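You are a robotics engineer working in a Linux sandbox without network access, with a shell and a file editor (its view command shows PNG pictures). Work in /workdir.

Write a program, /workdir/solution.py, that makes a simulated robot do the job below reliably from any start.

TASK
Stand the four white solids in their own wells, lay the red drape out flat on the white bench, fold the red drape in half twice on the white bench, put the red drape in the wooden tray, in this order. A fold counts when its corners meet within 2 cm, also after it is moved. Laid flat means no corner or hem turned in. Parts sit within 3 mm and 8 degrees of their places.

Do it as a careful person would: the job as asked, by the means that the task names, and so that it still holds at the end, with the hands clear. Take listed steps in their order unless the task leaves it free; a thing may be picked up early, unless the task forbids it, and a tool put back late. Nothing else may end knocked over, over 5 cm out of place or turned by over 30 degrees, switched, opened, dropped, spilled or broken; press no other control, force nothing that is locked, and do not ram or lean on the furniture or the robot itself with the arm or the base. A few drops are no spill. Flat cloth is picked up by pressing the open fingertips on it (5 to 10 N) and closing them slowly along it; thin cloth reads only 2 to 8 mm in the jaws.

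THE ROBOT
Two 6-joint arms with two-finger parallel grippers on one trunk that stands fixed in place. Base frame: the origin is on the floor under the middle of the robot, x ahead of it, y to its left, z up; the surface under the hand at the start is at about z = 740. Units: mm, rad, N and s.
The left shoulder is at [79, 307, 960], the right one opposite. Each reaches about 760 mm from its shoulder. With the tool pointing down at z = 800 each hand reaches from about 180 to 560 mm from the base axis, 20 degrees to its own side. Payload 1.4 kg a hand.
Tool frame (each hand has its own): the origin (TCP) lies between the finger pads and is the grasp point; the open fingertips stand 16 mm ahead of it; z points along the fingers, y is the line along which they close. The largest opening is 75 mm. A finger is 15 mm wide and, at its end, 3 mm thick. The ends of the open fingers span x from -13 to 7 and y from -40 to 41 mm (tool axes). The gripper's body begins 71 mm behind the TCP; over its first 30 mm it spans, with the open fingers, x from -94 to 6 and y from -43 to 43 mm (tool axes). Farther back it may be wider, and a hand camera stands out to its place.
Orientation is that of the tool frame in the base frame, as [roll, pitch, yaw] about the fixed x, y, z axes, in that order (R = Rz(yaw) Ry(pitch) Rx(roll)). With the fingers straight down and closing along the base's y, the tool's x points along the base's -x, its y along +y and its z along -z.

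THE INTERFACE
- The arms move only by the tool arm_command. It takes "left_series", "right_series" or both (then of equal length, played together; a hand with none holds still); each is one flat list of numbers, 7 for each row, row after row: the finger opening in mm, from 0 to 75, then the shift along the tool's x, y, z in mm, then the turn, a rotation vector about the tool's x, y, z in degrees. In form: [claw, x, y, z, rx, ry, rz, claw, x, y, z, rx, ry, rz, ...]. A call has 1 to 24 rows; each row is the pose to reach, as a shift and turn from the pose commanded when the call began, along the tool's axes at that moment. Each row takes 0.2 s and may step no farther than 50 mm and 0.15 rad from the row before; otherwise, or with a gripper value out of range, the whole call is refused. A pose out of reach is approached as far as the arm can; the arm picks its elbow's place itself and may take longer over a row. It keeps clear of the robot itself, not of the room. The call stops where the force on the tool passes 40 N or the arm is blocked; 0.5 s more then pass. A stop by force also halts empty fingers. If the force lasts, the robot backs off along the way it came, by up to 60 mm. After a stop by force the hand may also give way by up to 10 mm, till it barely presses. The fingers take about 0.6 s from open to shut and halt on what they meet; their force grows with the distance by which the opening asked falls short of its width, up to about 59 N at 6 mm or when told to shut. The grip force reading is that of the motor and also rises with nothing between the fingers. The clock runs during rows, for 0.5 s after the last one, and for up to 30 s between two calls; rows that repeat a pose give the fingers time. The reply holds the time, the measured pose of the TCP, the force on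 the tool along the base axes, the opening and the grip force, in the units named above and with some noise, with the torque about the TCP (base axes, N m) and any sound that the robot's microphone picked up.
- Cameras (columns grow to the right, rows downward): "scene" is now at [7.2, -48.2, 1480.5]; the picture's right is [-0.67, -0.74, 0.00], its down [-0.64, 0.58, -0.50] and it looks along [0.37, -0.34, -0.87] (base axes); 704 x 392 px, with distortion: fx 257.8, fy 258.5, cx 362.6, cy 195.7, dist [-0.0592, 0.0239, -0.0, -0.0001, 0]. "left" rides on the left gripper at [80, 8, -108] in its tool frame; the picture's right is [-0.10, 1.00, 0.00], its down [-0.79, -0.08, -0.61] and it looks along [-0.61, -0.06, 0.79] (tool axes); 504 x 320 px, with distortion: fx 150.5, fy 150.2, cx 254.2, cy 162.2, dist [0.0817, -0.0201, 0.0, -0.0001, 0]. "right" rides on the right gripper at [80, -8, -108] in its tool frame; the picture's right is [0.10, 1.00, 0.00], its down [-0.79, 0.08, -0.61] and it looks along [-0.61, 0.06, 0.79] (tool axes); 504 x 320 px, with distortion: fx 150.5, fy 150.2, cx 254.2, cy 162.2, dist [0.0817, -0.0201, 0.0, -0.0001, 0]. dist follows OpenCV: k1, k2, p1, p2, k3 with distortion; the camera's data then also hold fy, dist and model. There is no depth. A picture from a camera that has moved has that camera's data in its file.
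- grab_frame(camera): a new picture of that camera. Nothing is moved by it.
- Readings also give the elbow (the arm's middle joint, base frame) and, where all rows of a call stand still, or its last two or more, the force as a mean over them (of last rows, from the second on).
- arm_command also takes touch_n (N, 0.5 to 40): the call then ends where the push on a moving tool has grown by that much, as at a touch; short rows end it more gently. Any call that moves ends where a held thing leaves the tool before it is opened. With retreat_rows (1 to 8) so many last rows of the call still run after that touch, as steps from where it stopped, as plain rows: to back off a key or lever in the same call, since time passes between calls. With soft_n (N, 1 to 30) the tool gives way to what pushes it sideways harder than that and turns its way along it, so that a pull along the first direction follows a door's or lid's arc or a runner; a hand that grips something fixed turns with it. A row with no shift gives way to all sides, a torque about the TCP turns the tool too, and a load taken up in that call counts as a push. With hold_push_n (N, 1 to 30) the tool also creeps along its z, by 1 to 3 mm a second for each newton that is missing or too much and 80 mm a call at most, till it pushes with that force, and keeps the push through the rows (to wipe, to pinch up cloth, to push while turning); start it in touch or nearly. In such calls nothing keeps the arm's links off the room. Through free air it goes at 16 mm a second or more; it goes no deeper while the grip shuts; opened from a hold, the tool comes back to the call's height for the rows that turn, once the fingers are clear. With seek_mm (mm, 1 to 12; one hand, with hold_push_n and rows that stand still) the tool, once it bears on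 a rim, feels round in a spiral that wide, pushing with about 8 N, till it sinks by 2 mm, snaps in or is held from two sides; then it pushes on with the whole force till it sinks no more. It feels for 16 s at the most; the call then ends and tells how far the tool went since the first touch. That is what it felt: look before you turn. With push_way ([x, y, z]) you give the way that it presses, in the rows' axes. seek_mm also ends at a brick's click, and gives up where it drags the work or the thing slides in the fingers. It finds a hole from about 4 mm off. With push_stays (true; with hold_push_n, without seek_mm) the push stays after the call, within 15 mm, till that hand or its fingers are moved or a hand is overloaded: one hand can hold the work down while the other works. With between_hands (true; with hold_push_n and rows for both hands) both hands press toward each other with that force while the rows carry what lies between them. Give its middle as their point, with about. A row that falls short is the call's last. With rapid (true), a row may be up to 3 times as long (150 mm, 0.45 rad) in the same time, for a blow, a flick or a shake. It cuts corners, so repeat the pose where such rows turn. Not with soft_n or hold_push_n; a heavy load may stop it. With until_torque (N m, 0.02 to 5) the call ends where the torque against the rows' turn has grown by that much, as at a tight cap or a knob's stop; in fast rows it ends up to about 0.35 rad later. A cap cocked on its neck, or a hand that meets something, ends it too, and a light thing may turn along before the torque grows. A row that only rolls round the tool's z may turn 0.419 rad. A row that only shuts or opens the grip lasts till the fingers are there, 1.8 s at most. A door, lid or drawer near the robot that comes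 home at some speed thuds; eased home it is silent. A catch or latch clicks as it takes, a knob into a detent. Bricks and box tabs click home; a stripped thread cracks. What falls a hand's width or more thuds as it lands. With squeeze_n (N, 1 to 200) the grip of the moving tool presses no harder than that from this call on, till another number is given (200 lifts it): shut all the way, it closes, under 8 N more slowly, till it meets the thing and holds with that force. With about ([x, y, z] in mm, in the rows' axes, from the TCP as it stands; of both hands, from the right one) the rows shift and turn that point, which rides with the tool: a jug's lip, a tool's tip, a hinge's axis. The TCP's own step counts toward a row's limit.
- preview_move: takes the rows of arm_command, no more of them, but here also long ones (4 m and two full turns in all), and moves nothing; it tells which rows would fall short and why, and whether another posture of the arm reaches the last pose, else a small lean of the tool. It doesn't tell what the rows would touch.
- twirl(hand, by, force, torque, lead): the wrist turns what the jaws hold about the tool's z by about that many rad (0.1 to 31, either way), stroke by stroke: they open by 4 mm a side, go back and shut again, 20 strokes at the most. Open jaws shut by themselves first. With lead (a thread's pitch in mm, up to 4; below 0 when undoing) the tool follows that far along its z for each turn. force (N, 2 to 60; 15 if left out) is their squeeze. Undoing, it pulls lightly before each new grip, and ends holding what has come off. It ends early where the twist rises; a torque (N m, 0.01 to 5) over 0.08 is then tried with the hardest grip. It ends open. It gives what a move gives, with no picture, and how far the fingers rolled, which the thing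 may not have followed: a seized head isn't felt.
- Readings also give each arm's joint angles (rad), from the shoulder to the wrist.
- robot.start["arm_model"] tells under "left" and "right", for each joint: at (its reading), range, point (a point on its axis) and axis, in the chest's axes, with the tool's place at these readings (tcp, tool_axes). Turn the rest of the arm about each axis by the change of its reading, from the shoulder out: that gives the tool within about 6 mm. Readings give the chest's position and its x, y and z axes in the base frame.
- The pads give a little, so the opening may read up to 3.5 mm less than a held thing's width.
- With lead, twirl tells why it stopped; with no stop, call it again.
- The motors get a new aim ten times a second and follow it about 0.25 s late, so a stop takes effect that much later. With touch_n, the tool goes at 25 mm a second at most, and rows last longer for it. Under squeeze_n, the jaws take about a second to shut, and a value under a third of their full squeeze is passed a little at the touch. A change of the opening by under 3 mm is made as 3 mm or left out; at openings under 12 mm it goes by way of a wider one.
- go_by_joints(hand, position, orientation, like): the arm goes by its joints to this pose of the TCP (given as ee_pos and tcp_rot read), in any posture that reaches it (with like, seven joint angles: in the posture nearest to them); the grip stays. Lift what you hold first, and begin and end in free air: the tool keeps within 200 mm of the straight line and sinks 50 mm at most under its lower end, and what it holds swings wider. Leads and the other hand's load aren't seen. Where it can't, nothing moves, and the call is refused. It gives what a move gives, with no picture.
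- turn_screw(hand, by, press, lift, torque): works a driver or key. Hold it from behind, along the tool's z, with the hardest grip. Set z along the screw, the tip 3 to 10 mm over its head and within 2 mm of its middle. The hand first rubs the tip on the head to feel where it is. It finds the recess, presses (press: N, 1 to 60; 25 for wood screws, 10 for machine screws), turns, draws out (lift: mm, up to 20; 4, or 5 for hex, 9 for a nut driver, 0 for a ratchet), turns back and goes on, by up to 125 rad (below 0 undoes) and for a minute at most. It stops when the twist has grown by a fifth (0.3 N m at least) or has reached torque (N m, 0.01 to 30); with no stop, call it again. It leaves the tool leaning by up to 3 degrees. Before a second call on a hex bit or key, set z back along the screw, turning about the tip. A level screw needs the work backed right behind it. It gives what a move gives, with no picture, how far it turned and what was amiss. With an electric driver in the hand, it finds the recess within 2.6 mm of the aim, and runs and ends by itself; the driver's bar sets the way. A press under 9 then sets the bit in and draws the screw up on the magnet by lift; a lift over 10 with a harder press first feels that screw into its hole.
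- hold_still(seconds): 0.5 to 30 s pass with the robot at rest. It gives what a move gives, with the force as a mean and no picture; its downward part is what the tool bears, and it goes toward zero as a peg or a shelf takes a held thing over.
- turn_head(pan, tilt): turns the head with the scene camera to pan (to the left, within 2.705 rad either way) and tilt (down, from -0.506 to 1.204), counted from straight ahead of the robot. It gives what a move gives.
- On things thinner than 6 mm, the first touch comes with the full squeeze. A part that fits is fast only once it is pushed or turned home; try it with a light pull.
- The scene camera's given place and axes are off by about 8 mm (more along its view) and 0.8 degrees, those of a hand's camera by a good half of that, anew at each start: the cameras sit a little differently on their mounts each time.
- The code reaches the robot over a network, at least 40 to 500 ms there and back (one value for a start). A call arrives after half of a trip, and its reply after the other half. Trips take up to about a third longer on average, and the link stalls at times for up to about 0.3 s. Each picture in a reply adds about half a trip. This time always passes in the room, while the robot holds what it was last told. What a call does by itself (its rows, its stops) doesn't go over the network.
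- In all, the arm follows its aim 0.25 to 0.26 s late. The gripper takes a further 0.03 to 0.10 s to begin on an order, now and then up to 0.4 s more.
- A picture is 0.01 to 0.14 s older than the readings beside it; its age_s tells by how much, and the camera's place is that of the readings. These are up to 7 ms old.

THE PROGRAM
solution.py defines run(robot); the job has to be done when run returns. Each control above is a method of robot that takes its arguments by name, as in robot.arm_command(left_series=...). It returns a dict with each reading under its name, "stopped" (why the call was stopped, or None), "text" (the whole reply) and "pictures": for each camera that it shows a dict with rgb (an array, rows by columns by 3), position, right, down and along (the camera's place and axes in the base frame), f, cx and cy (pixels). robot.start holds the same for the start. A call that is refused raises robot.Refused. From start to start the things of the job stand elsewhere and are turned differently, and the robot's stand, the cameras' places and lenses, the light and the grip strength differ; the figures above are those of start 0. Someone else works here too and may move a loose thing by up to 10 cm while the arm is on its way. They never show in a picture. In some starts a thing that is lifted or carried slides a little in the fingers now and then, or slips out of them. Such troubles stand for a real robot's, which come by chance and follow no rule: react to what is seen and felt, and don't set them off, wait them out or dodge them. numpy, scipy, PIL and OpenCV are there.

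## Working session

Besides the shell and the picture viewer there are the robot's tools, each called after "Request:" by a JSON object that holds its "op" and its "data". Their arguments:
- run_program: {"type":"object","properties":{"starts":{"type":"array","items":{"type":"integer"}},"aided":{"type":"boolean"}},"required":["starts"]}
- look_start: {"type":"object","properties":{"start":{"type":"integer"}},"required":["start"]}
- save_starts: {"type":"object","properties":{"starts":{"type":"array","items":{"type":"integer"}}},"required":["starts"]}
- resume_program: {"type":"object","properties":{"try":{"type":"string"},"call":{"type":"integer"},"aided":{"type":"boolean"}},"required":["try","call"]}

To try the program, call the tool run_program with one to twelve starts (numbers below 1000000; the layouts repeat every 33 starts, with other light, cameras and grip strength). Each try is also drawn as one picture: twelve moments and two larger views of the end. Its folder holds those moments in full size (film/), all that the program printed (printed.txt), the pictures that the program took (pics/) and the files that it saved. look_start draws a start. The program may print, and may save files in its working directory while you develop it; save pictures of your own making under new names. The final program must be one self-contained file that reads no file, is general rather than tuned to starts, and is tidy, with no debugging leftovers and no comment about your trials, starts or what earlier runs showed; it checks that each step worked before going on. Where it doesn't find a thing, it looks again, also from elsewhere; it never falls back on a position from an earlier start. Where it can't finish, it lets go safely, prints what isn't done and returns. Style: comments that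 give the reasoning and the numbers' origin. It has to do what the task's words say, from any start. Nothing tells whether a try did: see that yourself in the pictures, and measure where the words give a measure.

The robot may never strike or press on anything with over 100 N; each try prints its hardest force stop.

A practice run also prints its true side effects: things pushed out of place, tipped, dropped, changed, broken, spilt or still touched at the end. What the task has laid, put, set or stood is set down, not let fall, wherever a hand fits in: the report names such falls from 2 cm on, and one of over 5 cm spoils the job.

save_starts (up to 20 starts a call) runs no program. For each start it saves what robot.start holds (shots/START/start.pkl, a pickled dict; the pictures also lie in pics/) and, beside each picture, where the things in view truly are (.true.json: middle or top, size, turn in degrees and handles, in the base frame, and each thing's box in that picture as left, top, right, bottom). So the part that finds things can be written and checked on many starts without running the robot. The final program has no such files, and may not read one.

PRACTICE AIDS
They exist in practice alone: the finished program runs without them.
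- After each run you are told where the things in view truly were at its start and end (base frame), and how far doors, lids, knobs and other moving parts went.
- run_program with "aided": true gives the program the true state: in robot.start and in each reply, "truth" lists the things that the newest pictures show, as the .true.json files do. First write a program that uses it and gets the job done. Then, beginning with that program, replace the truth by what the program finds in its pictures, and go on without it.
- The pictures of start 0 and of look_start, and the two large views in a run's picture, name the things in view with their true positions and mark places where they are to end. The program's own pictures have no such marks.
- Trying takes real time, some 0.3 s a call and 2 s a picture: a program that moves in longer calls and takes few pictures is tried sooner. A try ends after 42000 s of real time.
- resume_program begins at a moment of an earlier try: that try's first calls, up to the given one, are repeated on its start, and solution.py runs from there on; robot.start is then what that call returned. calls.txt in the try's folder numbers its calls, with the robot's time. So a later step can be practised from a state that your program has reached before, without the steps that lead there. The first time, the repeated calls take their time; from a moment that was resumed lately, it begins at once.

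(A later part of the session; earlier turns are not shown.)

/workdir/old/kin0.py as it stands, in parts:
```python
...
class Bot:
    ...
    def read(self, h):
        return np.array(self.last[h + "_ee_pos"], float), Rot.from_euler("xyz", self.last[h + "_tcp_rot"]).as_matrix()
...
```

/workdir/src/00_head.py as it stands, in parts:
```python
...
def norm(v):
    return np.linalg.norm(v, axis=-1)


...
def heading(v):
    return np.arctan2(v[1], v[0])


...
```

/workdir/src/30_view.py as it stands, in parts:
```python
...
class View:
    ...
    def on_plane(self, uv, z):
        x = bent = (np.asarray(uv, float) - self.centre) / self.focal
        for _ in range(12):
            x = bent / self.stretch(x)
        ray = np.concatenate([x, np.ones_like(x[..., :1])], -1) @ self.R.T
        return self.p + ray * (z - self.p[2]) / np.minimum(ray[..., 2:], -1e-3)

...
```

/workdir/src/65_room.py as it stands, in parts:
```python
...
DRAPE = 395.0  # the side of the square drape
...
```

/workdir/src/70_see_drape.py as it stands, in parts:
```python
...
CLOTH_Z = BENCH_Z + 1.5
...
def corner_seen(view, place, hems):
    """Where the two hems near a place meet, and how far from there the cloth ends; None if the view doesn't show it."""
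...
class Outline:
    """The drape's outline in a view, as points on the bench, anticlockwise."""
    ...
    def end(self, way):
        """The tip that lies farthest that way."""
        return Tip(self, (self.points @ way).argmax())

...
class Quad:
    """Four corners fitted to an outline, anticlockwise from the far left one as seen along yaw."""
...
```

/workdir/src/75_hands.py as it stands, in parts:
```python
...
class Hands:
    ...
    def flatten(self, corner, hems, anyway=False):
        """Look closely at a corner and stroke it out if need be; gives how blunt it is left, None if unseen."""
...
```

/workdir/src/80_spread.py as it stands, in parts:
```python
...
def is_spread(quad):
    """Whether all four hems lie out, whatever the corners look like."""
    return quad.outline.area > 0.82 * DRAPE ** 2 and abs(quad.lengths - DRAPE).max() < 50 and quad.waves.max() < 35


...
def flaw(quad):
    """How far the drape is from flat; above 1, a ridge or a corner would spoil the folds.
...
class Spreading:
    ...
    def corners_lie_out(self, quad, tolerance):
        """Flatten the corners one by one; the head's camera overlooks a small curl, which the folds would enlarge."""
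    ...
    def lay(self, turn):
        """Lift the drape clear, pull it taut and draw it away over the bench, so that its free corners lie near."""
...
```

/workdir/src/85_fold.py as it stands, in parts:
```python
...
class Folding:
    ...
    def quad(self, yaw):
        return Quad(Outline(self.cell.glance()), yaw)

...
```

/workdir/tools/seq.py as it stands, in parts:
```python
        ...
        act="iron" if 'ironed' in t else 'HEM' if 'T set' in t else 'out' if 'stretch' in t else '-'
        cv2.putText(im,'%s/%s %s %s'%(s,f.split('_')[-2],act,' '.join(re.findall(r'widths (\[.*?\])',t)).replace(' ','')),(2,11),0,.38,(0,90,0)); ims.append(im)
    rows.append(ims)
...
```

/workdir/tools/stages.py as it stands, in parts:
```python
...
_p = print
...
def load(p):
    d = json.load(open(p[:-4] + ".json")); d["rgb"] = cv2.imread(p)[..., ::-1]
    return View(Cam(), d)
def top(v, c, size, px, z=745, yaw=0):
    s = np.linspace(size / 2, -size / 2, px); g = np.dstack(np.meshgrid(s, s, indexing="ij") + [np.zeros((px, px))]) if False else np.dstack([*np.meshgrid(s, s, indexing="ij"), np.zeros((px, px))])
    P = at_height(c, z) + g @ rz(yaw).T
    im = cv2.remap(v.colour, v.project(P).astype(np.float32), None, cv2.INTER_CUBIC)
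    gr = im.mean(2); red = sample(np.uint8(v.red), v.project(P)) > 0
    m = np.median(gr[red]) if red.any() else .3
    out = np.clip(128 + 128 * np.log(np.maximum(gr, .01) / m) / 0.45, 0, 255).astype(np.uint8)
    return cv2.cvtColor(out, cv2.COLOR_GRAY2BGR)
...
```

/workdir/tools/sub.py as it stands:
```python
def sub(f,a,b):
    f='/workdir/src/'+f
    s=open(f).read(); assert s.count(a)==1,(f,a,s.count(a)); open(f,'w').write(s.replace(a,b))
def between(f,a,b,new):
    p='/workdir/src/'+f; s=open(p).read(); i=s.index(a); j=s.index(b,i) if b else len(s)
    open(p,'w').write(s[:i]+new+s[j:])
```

View /workdir/runs/181_start226/film.png

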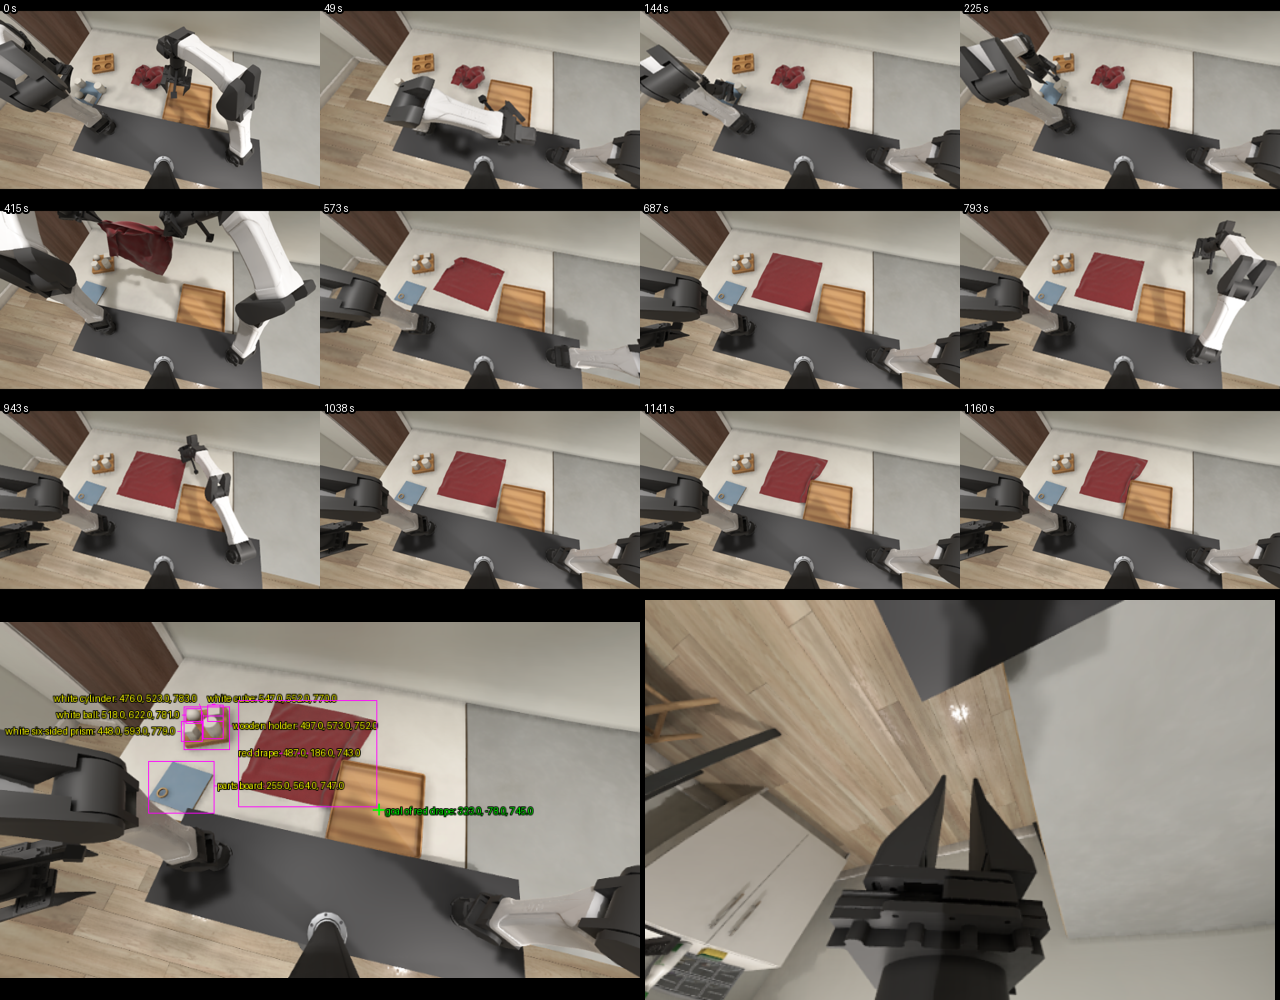

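```bash
cd /workdir; cat > tools/blunts2.py <<'E'
import sys
__name__ = "x"
exec(open('/workdir/tools/stages.py').read())
import re
for d in ["runs/181_start" + s for s in sys.argv[1:]]:
    ps = sorted(glob.glob(d + "/pics/*.png"), key=lambda p: int(os.path.basename(p).split("_")[0]))
    num = [int(os.path.basename(p).split("_")[0]) for p in ps]; cam = "".join(os.path.basename(p).split("_")[1][0] for p in ps)
    for m in re.finditer(r"slrss([lr]*)(?=s)", cam):
        k0 = m.start(1) - 1
        if num[k0] - num[k0 - 1] < 8: continue
        v = load(ps[k0]); b = json.load(open(ps[k0][:-4] + ".json"))
        q = Quad(Outline(v), heading(np.array(b["along"])) * 0.5); out = {}
        if q.outline.area < .85 * DRAPE ** 2: continue
        idx = list(range(m.start(1), m.end(1))); rej = len(idx) > 1 and num[idx[-1]] - num[idx[-2]] == 1
        for i in idx[:-2] if rej else idx:
            h = load(ps[i]); aim = h.on_plane(np.array([254., 130]), CLOTH_Z); k = norm(q.corners - aim).argmin()
            s = corner_seen(h, q.corners[k], -q.out[[k, k - 1]]); out.setdefault(k, []).append("%.1f" % s[1] if s else "-")
        _p(d[-3:], num[k0], " | ".join(",".join(out.get(k, "?")) for k in range(4)).ljust(48), "flaw %.2f" % flaw(q), "rej" if rej else "ACC", flush=True)
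E
(timeout 60 python3 tools/blunts2.py 224 227 228 230 > /tmp/a & timeout 60 python3 tools/blunts2.py 229 231 233 > /tmp/b; wait); cat /tmp/a /tmp/b
```

```text
224 699 7.9,6.7 | 6.2 | 2.1 | 15.2,13.4,13.2             flaw 0.35 rej
224 1861 3.9 | 12.0,12.1,12.6 | ? | ?                     flaw 0.72 rej
224 1962 9.9,11.8,10.3 | 4.5,4.0 | 71.3 | 6.8,2.3         flaw 0.37 ACC
227 343 1.9,2.6 | 2.2 | 3.9 | 4.0                        flaw 0.55 ACC
227 682 4.0,2.9 | 2.6 | 1.5 | 2.2                        flaw 0.67 ACC
227 1361 7.8,7.3,6.9 | 1.9 | - | 10.0,10.7,2.9            flaw 0.84 ACC
228 386 4.5 | 4.4 | 14.0,13.9,12.8 | ?                   flaw 0.92 rej
228 515 5.1 | 6.3 | 2.4 | 13.3,11.5,11.7                 flaw 0.41 rej
228 635 ? | ? | ? | ?                                    flaw 1.68 rej
228 728 4.2 | 6.0 | 2.9 | 11.1,11.1,9.7                  flaw 0.28 rej
228 855 ? | ? | ? | ?                                    flaw 1.57 rej
228 949 21.6,17.8,16.0 | 4.5 | 3.4 | 12.6,13.0,11.9      flaw 0.37 rej
228 1228 2.6,3.3 | 3.7 | 18.9,21.1,24.2 | ?               flaw 1.30 rej
228 1349 6.3 | 1.5 | 9.4,9.8 | 25.6,15.6,18.0             flaw 1.05 rej
228 1552 14.4,16.2,6.6 | 5.6 | 3.0 | 15.4,14.8,15.0       flaw 0.43 rej
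228 1695 1.3,2.4 | 5.8 | 22.3,24.4,22.0 | ?               flaw 1.25 rej
228 1826 13.5,14.8 | 3.0 | 4.0 | 15.1,15.0,14.9           flaw 0.68 rej
228 1959 1.7,2.2 | 3.2 | 8.5 | 6.1,5.6                    flaw 0.81 ACC
229 712 ? | ? | ? | ?                                    flaw 1.38 rej
229 789 4.4 | 12.6,7.8,8.6 | ? | ?                       flaw 0.65 rej
229 886 16.1,16.6,11.3 | ? | ? | ?                       flaw 0.76 rej
229 1014 1.5 | 15.6,9.6,8.2 | 2.6 | 11.1,10.5,8.1         flaw 0.64 ACC
229 1485 8.3,6.4 | 13.4,12.6,11.9 | ? | ?                 flaw 0.69 rej
229 1760 17.1,16.9,19.7 | ? | ? | ?                       flaw 0.94 rej
229 1853 6.7,7.0 | 12.7,10.1,10.4 | ? | ?                 flaw 0.51 rej
229 1958 20.1,20.7,13.4 | ? | ? | ?                       flaw 0.90 rej
229 2085 7.2,6.5 | 15.3,10.5,9.0 | 1.7 | 10.9,10.4,9.5    flaw 0.62 ACC
229 2519 ? | ? | ? | ?                                    flaw 1.33 rej
229 2593 5.8,9.0,7.0 | 16.3,13.1,12.5 | ? | ?             flaw 0.62 rej
231 479 ? | ? | ? | ?                                    flaw 1.35 rej
231 640 11.3,9.6,10.4 | ? | ? | ?                        flaw 1.06 rej
231 742 ? | ? | ? | ?                                    flaw 24.38 ACC
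231 912 7.3,6.2 | 12.1,11.3,10.2 | ? | ?                 flaw 0.82 rej
231 1036 14.7,19.3,17.0 | ? | ? | ?                       flaw 0.91 rej
231 1215 15.0,16.8,17.2 | ? | ? | ?                       flaw 1.04 rej
231 1326 1.5 | 26.7,9.8,7.8 | 1.9 | 6.9,5.4               flaw 0.88 ACC
231 1680 1.7 | 4.7,5.3 | 1.3 | 2.6                        flaw 0.58 ACC
231 1824 ? | ? | ? | ?                                    flaw 10.67 ACC
231 1994 5.9,4.7 | 4.9,4.7 | 1.3,1.4,1.4 | ?              flaw 0.49 rej
231 2128 4.1,3.9 | 2.0 | 2.5 | 6.4,4.3                    flaw 0.32 ACC
233 373 4.9 | 3.6 | 4.3 | 5.4,6.5,7.5                    flaw 0.82 rej
233 484 6.5 | 5.8 | 0.8 | 1.4,0.5                        flaw 0.79 ACC
233 933 7.0 | 9.9,9.7 | 1.5 | 10.0,16.3                  flaw 1.09 rej
233 1091 4.7,0.5 | 4.6 | 0.8 | 3.3,18.0,2.4               flaw 0.81 rej
233 1211 ? | ? | ? | ?                                    flaw 1.43 rej
233 1289 4.6,1.4 | 11.3,12.3,11.6 | ? | ?                 flaw 1.07 rej
233 1413 ? | ? | ? | ?                                    flaw 1.34 rej
233 1859 4.3,2.1 | 6.6 | 0.4 | 7.8,3.6,18.0               flaw 0.88 rej
233 1994 ? | ? | ? | ?                                    flaw 1.44 rej
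233 2073 1.4,1.1 | 5.9 | 3.0 | 14.0,12.2                  flaw 1.13 ACC
```

```bash
cd /workdir; cat > tools/strokes.py <<'E'
import sys
__name__ = "x"
exec(open('/workdir/tools/stages.py').read())
import re
T = []
for d in sorted(glob.glob("runs/181_start*")):
    ps = sorted(glob.glob(d + "/pics/*.png"), key=lambda p: int(os.path.basename(p).split("_")[0]))
    num = [int(os.path.basename(p).split("_")[0]) for p in ps]; cam = "".join(os.path.basename(p).split("_")[1][0] for p in ps)
    for m in re.finditer(r"(?<=rrslrs)(r{1,3}|l{1,3})(?=s)|(?<=llslrs)(r{1,3})(?=s)", cam):
        row, txt = [], []
        for k in m.start() - 1, m.end():
            v = load(ps[k]); q = Quad(Outline(v), 0.2)
            if q.outline.area > .35 * DRAPE ** 2: break
            if not row: c = q.p
            t = top(v, c, 290, 240); cv2.putText(t, "%s %d" % (d[-3:], num[k]), (4, 16), 0, .5, (0, 0, 255), 1); row.append(t)
            txt.append("%s %s %s" % (q.p[:2].round(), q.lengths.round(), q.blunt.round()))
        if len(row) == 2: T.append(np.hstack(row)); _p(d[-3:], num[m.start()], m.group(0), " -> ".join(txt).replace(".", ""))
T += [T[0] * 0] * (-len(T) % 4)
cv2.imwrite("v/h.png", np.vstack([np.hstack(T[i:i + 4]) for i in range(0, len(T), 4)]))
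E
timeout 60 python3 tools/strokes.py
```

```text
224 495 rrr [ 364 -101] [203 201 203 217] [13  3  2 18] -> [ 364 -100] [205 200 202 215] [14  3  1 15]
224 2159 rr [ 372 -127] [200 206 193 209] [10  3  3  7] -> [ 372 -127] [201 206 194 208] [10  4  4  8]
225 514 rr [356  38] [198 198 195 198] [0 3 1 3] -> [357  38] [197 198 195 198] [0 2 2 3]
227 1210 rrr [373 -28] [207 199 205 207] [ 8  3  2 13] -> [373 -29] [208 200 204 208] [ 8  4  2 14]
227 1553 rr [387  37] [198 197 200 202] [5 3 4 6] -> [387  37] [197 198 200 202] [5 4 4 5]
228 2156 rr [ 355 -319] [209 209 187 207] [13  3  3  0] -> [ 355 -319] [208 209 186 207] [12  3  3  2]
230 546 rr [ 365 -158] [200 194 187 202] [12  1  3  6] -> [ 365 -159] [199 194 188 202] [11  1  4  7]
231 2335 rr [ 313 -201] [195 203 196 200] [6 3 4 2] -> [ 312 -201] [196 203 197 200] [6 4 4 3]
232 510 rr [ 371 -146] [202 203 198 204] [7 4 4 4] -> [ 371 -146] [202 203 198 204] [7 5 3 3]
233 658 rr [361 -41] [202 200 209 193] [11  5  4  3] -> [361 -41] [201 200 209 192] [11  4  3  2]
233 2255 l [347  -1] [196 195 179 231] [11  3  2  6] -> [339  -9] [197 198 177 235] [12  3  3  6]
```

View /workdir/v/h.png

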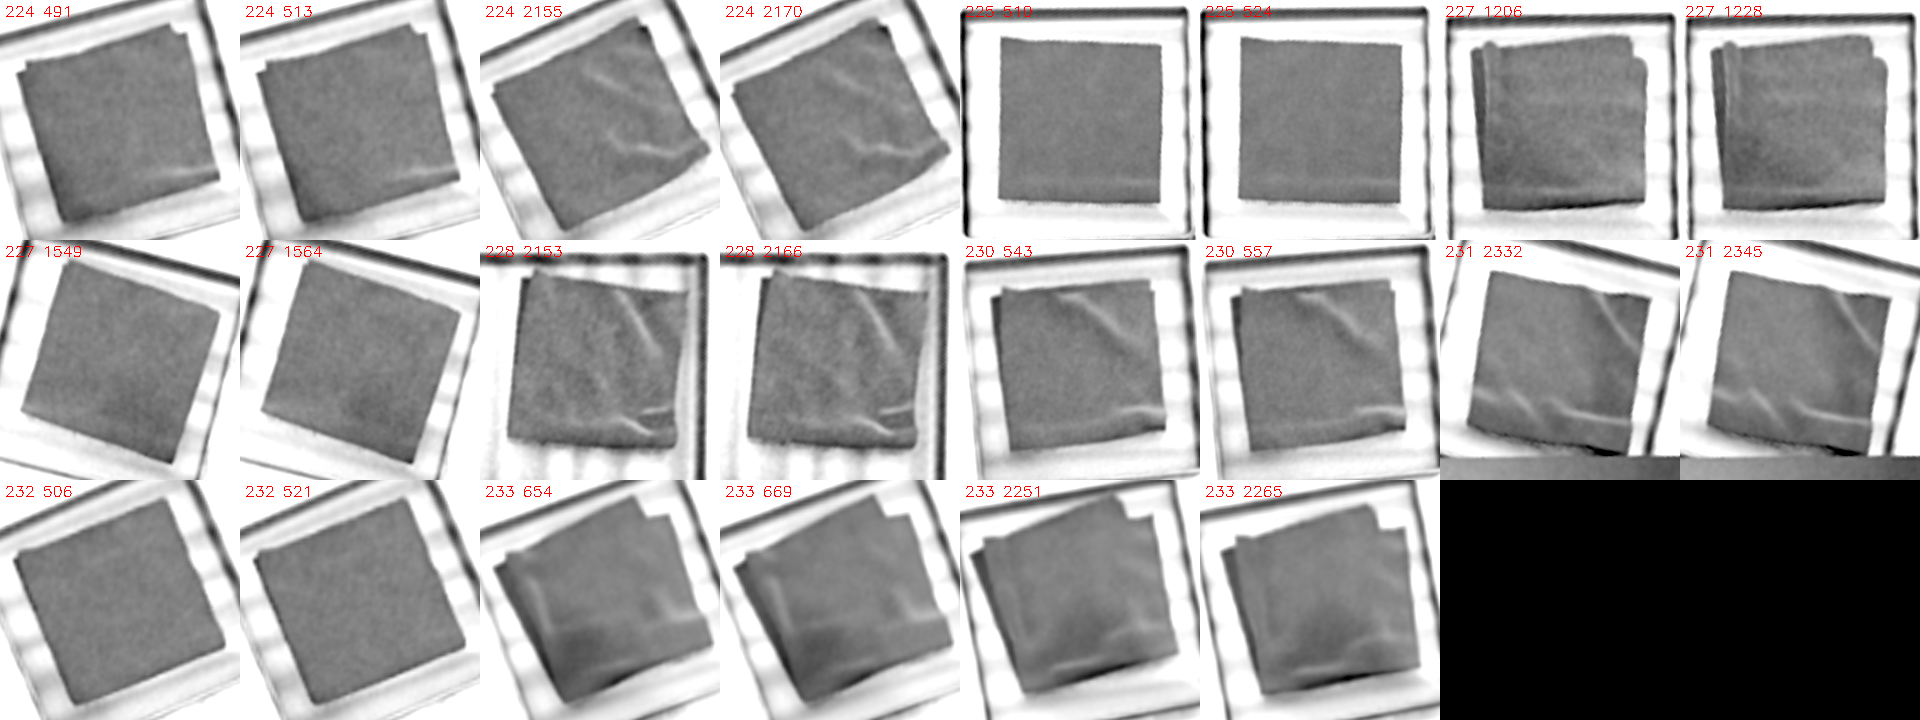

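```bash
cd /workdir; ls; ls src tools old | head -150; wc -l src/*.py solution.py
```

```text
old
pics
runs
shots
solution.py
src
start0
tools
v
old:
80_spread_unfold.py
85_fold_middle2.py
85_fold_turnover14.py
85_fold_ulay_turnover.py
88_stow_onehand16.py
a2.py
a3.py
a4.py
a5.py
clean_168.py
clean_176.py
clean_181.py
e1.py
e2.py
e3.py
exp115.py
exp_pull.py
kin0.py
src_141
src_146
src_147
src_151
src_154
src_167pre
src_168pre
src_169pre
src_176
src_181
src_ctx11
src_ctx12
src_ctx13
src_ctx9
summ.py
vis0.py
x_body.py
x_cloth1.py
x_drag.py
x_fold028.py
x_fold2.py
x_fold2_one.py
x_fold2_roll.py
x_fold2_two.py
x_gap.py
x_inlay.py
x_pinch2.py
x_pleat2.py
x_rev.py
x_run_pleat.py
x_solids.py
x_spread.py
x_survey.py
x_touch.py

src:
00_head.py
10_kin.py
20_motion.py
30_view.py
35_body.py
40_calib.py
45_find_solids.py
50_cell.py
60_solids.py
65_room.py
70_see_drape.py
75_hands.py
80_spread.py
85_fold.py
88_stow.py
90_job.py
x_check.py
x_dev.py
x_drape.py
x_end.py
x_full.py
x_job.py
x_lay.py
x_retry.py
x_run.py
x_solids.py

tools:
b.sh
big.py
blunts.py
blunts2.py
body.py
cells.py
check_draw.py
check_iron.py
check_sites.py
cornerview.py
crop.py
dm.py
dry.py
dry2.py
dry3.py
endcrops.py
exp.py
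first.py
gath.py
gw.py
hang.py
hist.py
known.pkl
l.sh
lib.py
log.sh
map_turn.py
mk_sites.py
mont.py
names.py
near.py
pl.py
plans.py
plot.py
r.sh
seq.py
sites.pkl
stages.py
states.py
strokes.py
sub.py
sum.sh
t.sh
tab.py
tipview.py
top.py
tx.py
txt.py
zoom.py
    79 src/00_head.py
   124 src/10_kin.py
   315 src/20_motion.py
   150 src/30_view.py
   189 src/35_body.py
   117 src/40_calib.py
   164 src/45_find_solids.py
   296 src/50_cell.py
   374 src/60_solids.py
    96 src/65_room.py
   158 src/70_see_drape.py
   591 src/75_hands.py
   322 src/80_spread.py
   192 src/85_fold.py
   128 src/88_stow.py
    96 src/90_job.py
    15 src/x_check.py
   118 src/x_dev.py
     9 src/x_drape.py
    15 src/x_end.py
     8 src/x_full.py
    21 src/x_job.py
    59 src/x_lay.py
    14 src/x_retry.py
    11 src/x_run.py
    45 src/x_solids.py
  3349 solution.py
  7055 total
```

```bash
cd /workdir; cat src/80_spread.py; grep -n "flatten\|corners_lie_out\|PATIENCE" src/*.py
```

```text
# ------------------------------------------------------- spreading the drape

LAYS = 90     # in all; most heaps lie flat after two to five, a folded drape after some more
PATIENCE = 8700.0  # s of real time, after which no lay is begun; the program is cut off at 42000 s
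BLUNT = 11.0  # the blur of the head's pictures rounds a corner off by up to so much
CORNER = 0.3  # from this cornerness on, a tip is taken for one of the drape's own corners
HANG = DRAPE - 28          # how much of the drape hangs from a pinched edge
PLEATED_HANG = DRAPE - 48  # and from a pleated hem
DEEP = 120.0  # so much cloth beyond a grip weighs enough to open its crease in the next lay
DRAWN_BY = 25.0  # how far inside its hems the drape is pressed when it is slid


def near_hem(sheet):
    """The left and the right end of the side of a prism that faces the robot."""
    return sheet.place(sheet.corners[1:3])


def is_spread(quad):
    """Whether all four hems lie out, whatever the corners look like."""
    return quad.outline.area > 0.82 * DRAPE ** 2 and abs(quad.lengths - DRAPE).max() < 50 and quad.waves.max() < 35


def is_unrolled(quad):
    """Whether no hem is turned in; that would take two or three of the cloth's 17 mm kinks off a side."""
    return is_spread(quad) and (DRAPE - quad.lengths).max() < 24 and quad.waves.max() < 20


def flaw(quad):
    """How far the drape is from flat; above 1, a ridge or a corner would spoil the folds.

    Slack along the sides hides where their middle is. The other two hems can be pulled taut,
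    and a corner that is turned in by just one kink can be stroked out.
    """
    slack, diagonals = DRAPE - quad.lengths, norm(quad.corners[:2] - quad.corners[2:])
    return max(*slack / [16, 30, 16, 30], np.ptp(diagonals) / 30, quad.blunt.max() / 18, quad.waves.max() / 12)


class Edge:
    """A stretch of the outline, anticlockwise from one tip to another."""

    def __init__(self, outline, a, b):
        self.tips, self.span, way = (a, b), norm(b.p - a.p), unit(b.p - a.p)
        self.across = np.cross(UP, way)
        points = outline.run(a.index, (b.index - a.index) % len(outline.points) * OUTLINE_STEP)
        self.share = len(points) / len(outline.points)
        self.bulge, self.hollow = ((a.p - points) @ self.across).max(), ((points - a.p) @ self.across).max()

    @property
    def likeness(self):
        """How much it looks like a whole hem, from 0 to about 1."""
        straight = 1 / (1 + (self.bulge / 20) ** 2 + (self.hollow / 40) ** 2)
        return np.prod([tip.cornerness + 0.2 for tip in self.tips]) * straight * (1 - abs(1 - self.span / DRAPE)) ** 2

    @property
    def is_hem(self):
        """A hem that is rolled in is shorter than this, and a fold between two corners bulges."""
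        return (-45 < self.span - DRAPE < 13 and self.bulge < 22 and self.hollow < 15
                and max(tip.cornerness for tip in self.tips) > CORNER)


class Spreading:
    """The second step: from a heap to a flat square.

    Two tips of the outline are lifted, pulled apart and drawn over the bench, till a whole
    hem trails out. Then the drape is lifted by that hem and laid again.
    """

    def __init__(self, hands):
        self.cell, self.hands, self.site = hands.cell, hands, None
        self.lays = 0        # how many have been begun
        self.by_hem = 0      # how often on end it has been laid by a hem
        self.last_held = []  # where the hands let go
        self.missed = []     # where they have got no hold since then
        self.folded = False  # whether folds that went wrong are to be undone
        self.deadline = time.time() + PATIENCE

    def look(self):
        view, site = self.cell.glance(), self.site
        self.site = clear_site(self.cell, site)
        quad = Quad(Outline(view if self.site is site else self.cell.glance()), self.site.yaw)
        drape("spread"); keep(self.cell, site=(self.site.p, self.site.R), by_hem=self.by_hem); show(quad.outline.view, [], "spread", [quad.outline.points])  # dev
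        if is_spread(quad): print("   flaw %.2f" % flaw(quad), norm(quad.corners[:2] - quad.corners[2:])); sides("spread")  # dev
        return quad

    def run(self):
        tolerance, mishaps = 1.0, 0
        while self.lays < LAYS and mishaps < 6 and time.time() < self.deadline:
            self.lays += 1
            try:
                quad = self.look()
                if is_unrolled(quad):
                    for side, ends in [(3, [0, 3]), (1, [1, 2])] * (not mishaps):
                        self.hands.smooth(*quad.corners[ends], -quad.out[side])
                    quad = self.look()
                    if is_spread(quad) and flaw(quad) < tolerance and self.corners_lie_out(quad, tolerance):
                        print(f"The drape lies flat, with sides of {quad.lengths.round()} mm.")
                        return
                    # The cameras may see it a little small or blunt, however well it lies.
                    tolerance = min(1.4, tolerance + 0.07)
                self.folded &= quad.outline.area < 0.54 * DRAPE ** 2 and np.median(quad.waves) < 12
                self.lay_anew(quad)
                mishaps = 0
            except Failed as trouble:
                print(f"Taking the drape anew: {trouble}.")
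                self.hands.give_up(self.site)
                mishaps += 1
        raise Failed("the drape would not lie flat")

    def corners_lie_out(self, quad, tolerance):
        """Flatten the corners one by one; the head's camera overlooks a small curl, which the folds would enlarge."""
        for i, corner in enumerate(quad.corners):
            blunt = self.hands.flatten(corner, -quad.out[[i, i - 1]])
            if blunt is not None:
                quad.blunt[i] = blunt * BLUNT / SHARP
            if quad.blunt[i] > BLUNT * tolerance:
                return False
        return True

    def lay_anew(self, quad):
        grips, turn, by_hem = self.choose(quad)
        print(f"Lay {self.lays}{', by a hem' * by_hem}: {quad.outline.area / DRAPE ** 2:.0%} of the drape lies open.")
        self.missed += [grip.pinch.inner for grip in grips]
        if type(grips[0].pinch) is Dab:
            self.hands.draw(quad.outline, np.array([grip.pinch.p for grip in grips]),
                            self.landing().mean(0) + DRAWN_BY * self.site.R[:, 0], turn)
            return
        self.hands.approach(grips, quad.outline)
        # Where a flap may lie, only the top layer is taken: a fold that is gripped stays folded.
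        self.take(grips, FIRM if by_hem or is_spread(quad) or type(grips[-1].pinch) is Pinch else LIGHT)
        self.by_hem = by_hem * (self.by_hem + 1)
        if by_hem:
            self.lay_by_hem()
        elif len(grips) == 2:
            self.lay(turn)
        else:
            self.trail(*grips)
        self.missed = []
        self.last_held = [at_height(fingertips(grip.arm.goal), BENCH_Z) for grip in grips] * (len(grips) == 2)

    def landing(self):
        """Where the ends of a hem are set down: on the site's near side, or as little beyond as both hands need."""
        places = [near_hem(self.site) + shift * self.site.R[:, 0] for shift in range(0, 61, 10)]
        return next((ends for suits in (Grip.may_pull, bool) for ends in places
                     if self.hands.pair(*self.hands.toes(ends), suits)), places[0])

    def promise(self, tip):
        """A factor that makes a tip the less worth trying, the more often it has been tried in vain."""
        return 0.3 ** sum(norm(tip.p - p) < 60 for p in self.missed)

    def edges(self, outline):
        """Edges with their merits, the one that is likeliest to be a hem first."""
        edges = []
        for a, b in itertools.permutations(outline.tips(), 2):
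            edge = Edge(outline, a, b)
            merit = edge.likeness * self.promise(a) * self.promise(b) * self.cell.chance.uniform(0.7, 1)
            # The same grips would only give the same shape again.
            if self.last_held and cdist([a.p, b.p], self.last_held).min(1).max() < 70:
                merit *= 0.1 + 0.5 * a.cornerness * b.cornerness
            edges += [(merit, edge)] * bool(edge.span > 170 and edge.share < 0.55)
        return sorted(edges, key=first, reverse=True)

    def turn(self, left, right):
        """The turn that lines two places up with the site."""
        return wrap(self.site.yaw + np.pi / 2 - heading(left - right))

    def tip_pleats(self, outline, tip, across):
        """Pleats on a tip, if possible so deep that the flap beyond them opens again."""
        pleats = [pleat for deeper in (25.0, 0.0) for pleat in corner_pleats(tip, across, deeper)
                  if outline.lack(pleat.inner) < -11 and outline.lack(pleat.outer) < -6]
        for pleat in pleats:
            pleat.merit += norm(pleat.outer - tip.p) / 150
        return pleats or corner_pleats(tip, across, 0.0)

    def heap_grips(self, outline):
        """Grips on a heap's front; a gathered square keeps its hems round the outside, so that is about one hem."""
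        back, leftward = self.cell.bench.R.T[:2]
        left = outline.end(leftward - back)
        for forward in 0.35, 0.8, 1.6:
            right = outline.end(-leftward - forward * back)
            pinches = [pinch for pinch in tip_pinches(right.p, (back, leftward), 2 * back)
                       if outline.lack(pinch.inner) < -10]
            if pinches:
                yield self.hands.pair(corner_pleats(left, back, 12.0), pinches), self.turn(left.p, right.p), False

    def deep_grips(self, quad):
        """Grips on both sides, to turn the drape over: that brings the far hem near and brushes its other face."""
        away = unit(quad.middles[3] - quad.middles[1])
        beyond = min(DRAPE - DEEP, norm(quad.middles[3] - quad.middles[1]) - 70)
        ends = quad.outline.chord(quad.middles[3] - beyond * away, np.cross(away, UP))
        return self.hands.pair(*zip(middle_pleats(*ends))), self.turn(*ends), False

    def sliding_grips(self, tips, ways):
        """Grips by which an edge that faces the robot is slid nearer, unless it lies there already."""
        turn, far = abs(self.turn(*tips)), norm(np.mean(tips, 0) - self.landing().mean(0))
        return turn < 0.8 and (turn > 0.2 or far > 30) and self.hands.pair(*(
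            dabs(tip + DRAWN_BY * sum(hems), hems[0]) for tip, hems in zip(tips, ways)))

    def choose(self, quad):
        """The grips for the next lay, the turn that lines them up with the site, and whether they hold a hem."""
        for grips, turn, by_hem in self.choices(quad):
            if grips and abs(turn) < 1.9:
                return grips, turn, by_hem
        raise Failed("no part of the drape is within reach")

    def hem_choices(self, ends, tips):
        """Grips on a hem, or if that lies too far off, those by which it is first slid nearer."""
        ways, turn = hem_ways(*ends), self.turn(*ends)
        yield self.hands.hem_pair([diagonal_pleat(*end) for end in zip(tips, ways)], self.landing()), turn, True
        yield self.sliding_grips(tips, ways), turn, False

    def edge_choice(self, outline, edges):
        """The best grips on the two tips of an edge."""
        best = 0.0, None, 0.0
        for merit, edge in edges:
            for tips in itertools.permutations(edge.tips):
                turn = self.turn(tips[0].p, tips[1].p)
                if merit > best[0] and abs(turn) < 1.9:
                    grips = self.hands.pair(*(self.tip_pleats(outline, tip, edge.across) for tip in tips))
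                    # Fingers that close along the lifted edge curl the hems beside it.
                    share = np.prod([0.3 + 0.7 * (grip.pinch.way @ edge.across) ** 4 for grip in grips or ()])
                    if share < 0.5 or not grips:
                        slide = tips == edge.tips and self.sliding_grips(*zip(*((tip.p, tip.hems) for tip in tips)))
                        grips, share = (slide, 0.5) if slide else (grips, share * bool(grips))
                    if grips: print("  pair %.3f %.2f" % (merit, share), [(t.p[:2].round().tolist(), round(float(t.cornerness), 2), is_corner(t.p)) for t in tips])  # dev
                    best = max(best, (merit * share * (1 - 0.15 * turn ** 2), grips, turn), key=first)
        return *best[1:], False

    def choices(self, quad):
        outline, edges = quad.outline, self.edges(quad.outline)[:12]
        if outline.area < 0.38 * DRAPE ** 2 and len(self.missed) < 4 and not self.last_held:
            yield from self.heap_grips(outline)
        if is_spread(quad) and len(self.missed) < 8:
            near = quad.corners[1:3]
            # A lay by the hem takes out slack and brushes out the far hem, but leaves the held one rolled in.
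            if (self.by_hem < 1 + is_unrolled(quad)
                    and quad.blunt[slice(4) if self.by_hem else slice(1, 3)].max() < BLUNT):
                yield from self.hem_choices(near, near + np.maximum(quad.blunt[1:3, None], 0) * unit(quad.p - near))
            yield self.deep_grips(quad)
        if not self.by_hem and not self.folded:
            for tips in (edge.tips for _, edge in edges if edge.is_hem and self.promise(edge.tips[0]) > 0.05):
                yield from self.hem_choices(*[np.array([tip.p for tip in tips])] * 2)
        if outline.area > 0.7 * DRAPE ** 2 and self.by_hem and len(self.missed) < 4:
            yield self.deep_grips(quad)
        yield self.edge_choice(outline, edges)
        for tip in sorted(outline.tips(), reverse=True,
                          key=lambda tip: self.promise(tip) * (tip.cornerness + self.cell.chance.uniform(0, 0.5))):
            yield (self.hands.grips(self.cell.nearest_arm(tip.p), self.tip_pleats(outline, tip, tip.hems[0]))[:1],
                   0.0, False)

    def take(self, grips, force):
        """Pinch; a hand that gets nothing tries again, harder and farther in, as a raised tip looks too far out."""
        self.hands.pinch(grips, force)
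        for grip in grips:
            for more in 1.5, 5.0:
                if grip.arm.width < EMPTY:
                    deeper = type(grip.pinch)(grip.pinch.inner + (6 + 3 * more) * grip.pinch.way, grip.pinch.way)
                    self.hands.pinch([Grip(grip.arm, deeper, grip.yaw, grip.lean)], force + more)
            if grip.arm.width < EMPTY:
                raise Moved("the fingers got no cloth")

    def hang(self):
        """How far the drape hangs down from the fingers, as the head sees it."""
        view, drops = self.cell.look(), np.arange(0, HANG + 10, 8)
        left, right = (fingertips(arm.pose) for arm in self.cell.arms)
        spots = left + np.outer(np.linspace(-0.2, 1.2, 21), right - left) - drops[:, None, None] * UP
        show(view, [], "hang", [spots.reshape(-1, 3)[::3]], 1)  # dev
        return drops[sample(np.uint8(view.red), view.project(spots)).any(1)].max(initial=210)

    def lay(self, turn):
        """Lift the drape clear, pull it taut and draw it away over the bench, so that its free corners lie near."""
        hands, site = self.hands, self.site
        hands.raise_both(120, rest=0)
        hands.carry(hands.abreast(site, hands.span, (-40, HANG + 45)), rz(turn), step=35)
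        span = hands.stretch(560)
        # The head misjudges the hang by up to 45 mm, and a hem that touches the bench on the way in
        # is tucked under on the way out.
        top = min(self.hang() + 45, HANG + 10)
        hands.carry(hands.abreast(site, span, (-170, top + 25), (-190, top)), rest=4)
        print("   hangs", top); trace(self.cell, "hangs", site, False)  # dev
        # The way begins shallow and is longer than the drape, so that the bench brushes the hem out.
        span = min(span, DRAPE)
        end = self.farthest(span, 40, np.arange(min(top - 90, 250), 120, -20))
        hands.carry(hands.abreast(site, span, (-30, top - 85), (end - 15, 45), (end, 25)), step=28)
        hands.release(site.R[:, 0])

    def lay_by_hem(self):
        """The same toward the robot, so that it lands with the same face up and the pleats can be opened again."""
        hands, site = self.hands, self.site
        grips = hands.landing(self.landing())
        # The cloth hangs flat from fingers that close square to it and point along its diagonals.
        hanging = {grip.arm: tilted(side * site.R[:, 1], 45) @ rz(side * np.pi / 4) @ grip.R
                   for grip, side in zip(grips, (1, -1))}
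        hands.raise_both(120, rest=0)
        hands.carry(hands.abreast(site, hands.span, (40, PLEATED_HANG + 45)), hands.turns_to(hanging), step=35)
        span = hands.stretch(520)
        # The longer the way back, the tauter the drape lands.
        x = self.farthest(span, PLEATED_HANG + 22, np.arange(310, 200, -20))
        hands.carry(hands.abreast(site, span, (x, PLEATED_HANG + 22), (x, PLEATED_HANG)), rest=4)
        trace(self.cell, "hang", site, False)  # dev
        hands.set_down(grips, span)

    def farthest(self, span, height, stations):
        """The first of some stations on the site's axis over which the drape can be held, else the last."""
        cell, site = self.cell, self.site
        for x in stations[:-1]:
            sheet = site.at(site.place((x - HALF) * level(0)))
            corners = sheet.place(sheet.corners)
            # A hem hangs some 15 mm narrower on either side than it lies.
            room = min(cell.edge_gap(corners).min() + 25, cell.wall_gap(corners, 0) + 5,
                       room_round(sheet, [cell.holder]) + 5)
            if (x < HALF or room > 0) and self.hands.can_hold(self.hands.abreast(site, span, (x, height))):
                print("   farthest", x, "of", stations[0])  # dev
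                return x
        print("   farthest", stations[-1], "of", stations[0])  # dev
        return stations[-1]

    def trail(self, grip):
        """With one hand, string the drape out across the site, where both hands get at it."""
        side = -SIDE[grip.arm.hand]
        way = self.site.place(np.array([[0, -60 * side, HANG], [0, 170 * side, 20]]))
        self.hands.carry({grip.arm: [fingertips(grip.arm.goal) + 200 * UP, *way]}, step=20)
        self.hands.release(side * self.site.R[:, 1])
src/75_hands.py:444:    def flatten(self, corner, hems, anyway=False):
src/80_spread.py:4:PATIENCE = 8700.0  # s of real time, after which no lay is begun; the program is cut off at 42000 s
src/80_spread.py:75:        self.deadline = time.time() + PATIENCE
src/80_spread.py:95:                    if is_spread(quad) and flaw(quad) < tolerance and self.corners_lie_out(quad, tolerance):
src/80_spread.py:109:    def corners_lie_out(self, quad, tolerance):
src/80_spread.py:112:            blunt = self.hands.flatten(corner, -quad.out[[i, i - 1]])
src/88_stow.py:101:        self.hands.flatten(corner, -quad.out[[3, 2]], anyway=True)
```

```bash
cd /workdir; awk '/def flatten/,/^    def [a-eg-z]/' src/75_hands.py | head -90; cat src/90_job.py; cat tools/b.sh; cat tools/dry3.py
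```

```text
    def flatten(self, corner, hems, anyway=False):
        """Look closely at a corner and stroke it out if need be; gives how blunt it is left, None if unseen."""
        cell, inward = self.cell, unit(hems.sum(0))
        pinches = [Dab(corner + 15 * inward, rz(turn) @ inward, -0.2 * abs(turn))
                   for turn in np.arange(-3, 5) * np.pi / 8]
        grips = [grip for arm in cell.arms for grip in self.grips(arm, pinches)]
        if not grips:
            return None
        grip = max(grips, key=lambda grip: grip.merit)
        cell.park([arm for arm in cell.arms if arm is not grip.arm])
        cell.travel(grip.arm, *grip.pose(LIFT), rest=0)
        for strokes in range(3):
            cell.move(grip.arm, *grip.pose(40 + corner[2] - CLOTH_Z), step=20, claw=Pleat.span)
            view = cell.look(grip.arm)
            seen = corner_seen(view, corner, hems)
            show(view, [], "corner", [[corner], [seen[0] if seen else corner]], 1); corner_truth(corner, seen, grip, view, inward, strokes)  # dev
            if not seen:
                return None
            # Seen from over the cloth, a tip that stands up 12 mm looks as if it lay farther out.
            slant = (view.p - corner) @ inward / (view.p[2] - BENCH_Z)
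            if strokes == 2 or seen[1] < (SHARP if strokes else np.clip(6 - 12 * slant, 3, 5.5) * (not anyway)):
                return seen[1]
            self.stroke(grip, seen[0], inward, np.clip(25 + 2 * seen[1], 36, 65), strokes)

    def stroke(self, grip, corner, inward, length, again):
# -------------------------------------------------------------------- the job

STEPS = ["stand the solids in their wells", "lay the drape out flat", "fold the drape twice",
         "put the drape in the tray"]
ATTEMPTS = 12  # at the drape, each from laying it out; about every other one ends with corners that meet


class Job:
    """The steps in their order, each begun again when it goes wrong."""

    def __init__(self, robot):
        self.cell = Cell(robot)
        self.hands = Hands(self.cell)
        self.seating, self.spreading = Seating(self.cell), Spreading(self.hands)
        self.done = 0  # how many of the steps

    def persist(self, step):
        """Run a step, and again as long as it fails before it has disturbed the drape."""
        for _ in range(3):
            try:
                return step()
            except Moved as trouble:
                print(f"Looking again: {trouble}.")
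                self.hands.give_up(self.spreading.site)
        raise Failed("the drape could not be gripped")

    def drape(self):
        for _ in range(ATTEMPTS):
            self.done = 1
            self.spreading.run()
            try:
                self.done, folding = 2, Folding(self.hands, self.spreading.site)
                sides("flat")  # dev
                self.persist(folding.first)
                stowing = Stowing(self.hands, self.persist(folding.second))
                self.done = 3
                self.persist(stowing.run)
                self.done = 4
                sides("end"); again(self)  # dev
                return
            except Failed as trouble:
                print(f"Laying the drape out again: {trouble}.")
                self.hands.give_up(self.spreading.site)
                self.spreading.folded, self.spreading.by_hem = True, 0
        raise Failed("the drape did not come out right in any attempt")

    def work(self):
        self.cell.survey()
        self.seating.run()
        print("The solids sit in their wells.")
        print("SEATED call", SPY[0].calls, "real %.0f" % (time.time() - T0)); keep(self.cell)  # dev
        self.drape()

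    def free_hands(self):
        """After a step has been given up: let go of what is still held, and stand clear."""
        if any(arm.claw == 0 for arm in self.cell.arms):
            self.hands.give_up(self.spreading.site)
        self.cell.park(self.cell.arms)

    def put_back(self, thing):
        """Slide the tray or the holder back to where it stood, or up to 25 mm short of it if that is easier."""
        cell, home = self.cell, self.cell.homes.get(thing and thing.name)
        if not home:
            return
        cell.glance()
        for short in 25, 10, 0:
            print("   from home", thing.name, (thing.p - home.p)[:2], round(np.degrees(wrap(thing.yaw - home.yaw))))  # dev
            if norm(thing.p - home.p) < 36 and abs(wrap(thing.yaw - home.yaw)) < 0.35:
                break
            goals = [home] + [home.at(home.p + short * level(way)) for way in np.arange(8) * np.pi / 4]
            # It must not stay where it is, so a grip at the very end of the reach is tried too.
            cell.shift(thing, max(goals, key=lambda goal: min(cell.shift_plan(thing, goal)[0], 0.4)
                                  - 0.05 * (goal is not home) + can_slide(cell, thing, goal)), least=-0.8)

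    def recheck(self):
        """The drape, or a grip that shifted the holder, may have upset a solid since it was seated."""
        if self.done:
            self.cell.glance()
            self.seating.finish()
            self.put_back(self.cell.holder)

    def run(self):
        cell = self.cell
        for part in (self.work, self.free_hands, lambda: self.put_back(cell.tray),
                     lambda: self.put_back(cell.holder), self.recheck, self.free_hands):
            try:
                part()
            except (Failed, cell.robot.Refused) as trouble:
                print(f"Giving this up: {trouble}.")
                print(traceback.format_exc())  # dev
        undone = STEPS[:len(cell.seated) < len(SOLIDS)] + STEPS[max(1, self.done):]
        print(f"Not done: {'; '.join(undone)}." if undone else "All steps are done.")


def run(robot):
    Job(robot).run()
#!/bin/bash
# b.sh [extra files]: concatenates src/NN_*.py and the extras into solution.py
cd /workdir; python3 - "$@" <<'P'
import sys,glob
fs=sorted(glob.glob('src/[0-9]*.py'))+['src/'+a for a in sys.argv[1:]]
s='\n\n\n'.join(open(f).read().strip('\n') for f in fs)+'\n'
if len(sys.argv)==1: s=''.join(l for l in s.splitlines(True) if not l.rstrip().endswith('# dev'))
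compile(s,'solution.py','exec');open('solution.py','w').write(s);print(len(s.splitlines()),'lines')
P
date
"""Dry end of the stowing from saved states with the packet in the tray."""
exec(open('/workdir/tools/dry.py').read().split("for run,call in")[0])
import traceback
for d in sorted(glob.glob('/workdir/runs/16[57]_start*')):
    run=d.split('/')[-1]; fs=sorted(glob.glob(d+'/dbg_*_stow.pkl'))
    if not fs: continue
    try:
        c,s,v,T=state(run,fs[-1]); dry(c,v); S=Stowing(s.hands,0.1); q=S.quad(0.1); f=S.faced(c.tray,S.yaw)
        if norm(q.p-f.p)>100: continue
        st=s.hands.stroke; log=[]
        s.hands.stroke=lambda g,*a:(log.append((g.arm.hand,round(np.degrees(g.lean)),round(np.degrees(g.yaw)),round(g.merit,2))),st(g,*a))
        try: S.run()
        except Failed as e: log.append(str(e))
        say(run,((q.corners[3]-f.p)@f.R)[:2].round(),log,flush=True)
    except Exception: say(run,traceback.format_exc()[-300:])
```

```bash
cd /workdir/tools && python3 - <<'P'
from sub import sub
sub('80_spread.py', "PATIENCE = 8700.0  # s", "PATIENCE = 30000.0  # s")
sub('80_spread.py',
"""                    if is_spread(quad) and flaw(quad) < tolerance and self.corners_lie_out(quad, tolerance):
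""",
"""                    # A stroke that has been stopped by force is not repeated on the same lay.
                    strokes = 0 if mishaps else STROKES
                    if is_spread(quad) and flaw(quad) < tolerance and self.corners_lie_out(quad, tolerance, strokes):
""")
sub('80_spread.py', "def corners_lie_out(self, quad, tolerance):", "def corners_lie_out(self, quad, tolerance, strokes):")
sub('80_spread.py', "self.hands.flatten(corner, -quad.out[[i, i - 1]])", "self.hands.flatten(corner, -quad.out[[i, i - 1]], most=strokes)")
sub('75_hands.py', "def flatten(self, corner, hems, anyway=False):", "def flatten(self, corner, hems, anyway=False, most=STROKES):")
sub('75_hands.py', "        for strokes in range(3):\n", "        for strokes in range(most + 1):\n")
sub('75_hands.py', "if strokes == 2 or seen[1]", "if strokes == most or seen[1]")
P
cd /workdir; sed -n 1,25p src/75_hands.py; grep -n "STROKES" src/*.py
```

```text
# -------------------------------------------------------- handling the drape

FINGERTIP = np.array([0.0, 0.0, TIP])
TIP_HALF = 7.0  # half the length of a fingertip's end
PRESS = 7.0  # N
FIRM = 10.0  # N; with less, the wrist's friction can keep one of two open fingers off the cloth
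LIGHT = 4.0  # N; this gathers only the top layer
EMPTY = 0.6  # shut fingers read 0 mm, with one layer between them 1.4 mm or more
SHARP = 6.5  # the blur of a hand's pictures rounds a corner off by up to so much


class Pinch:
    """Where the two fingertips come down: the inner one on the cloth, where it stays, and the
    outer one on the bench beside it, from where it shoves the edge against the other."""

    span = 58.0
    tipped = 0.033  # rad; the outer finger stands 2 mm lower, so that no edge gets under it
    drift = 0.5     # the share of the span by which the hand moves as it shuts
    rise = 0.0      # the height of the point midway between the fingertips

    def __init__(self, inner, way, merit=0.0, span=None):
        self.inner, self.way, self.merit, self.span = at_height(inner, BENCH_Z), way, merit, span or self.span
        self.p, self.outer = self.inner - self.span / 2 * way, self.inner - self.span * way
        self.yaw = heading(way) + np.pi / 2

src/75_hands.py:444:    def flatten(self, corner, hems, anyway=False, most=STROKES):
src/80_spread.py:96:                    strokes = 0 if mishaps else STROKES
```

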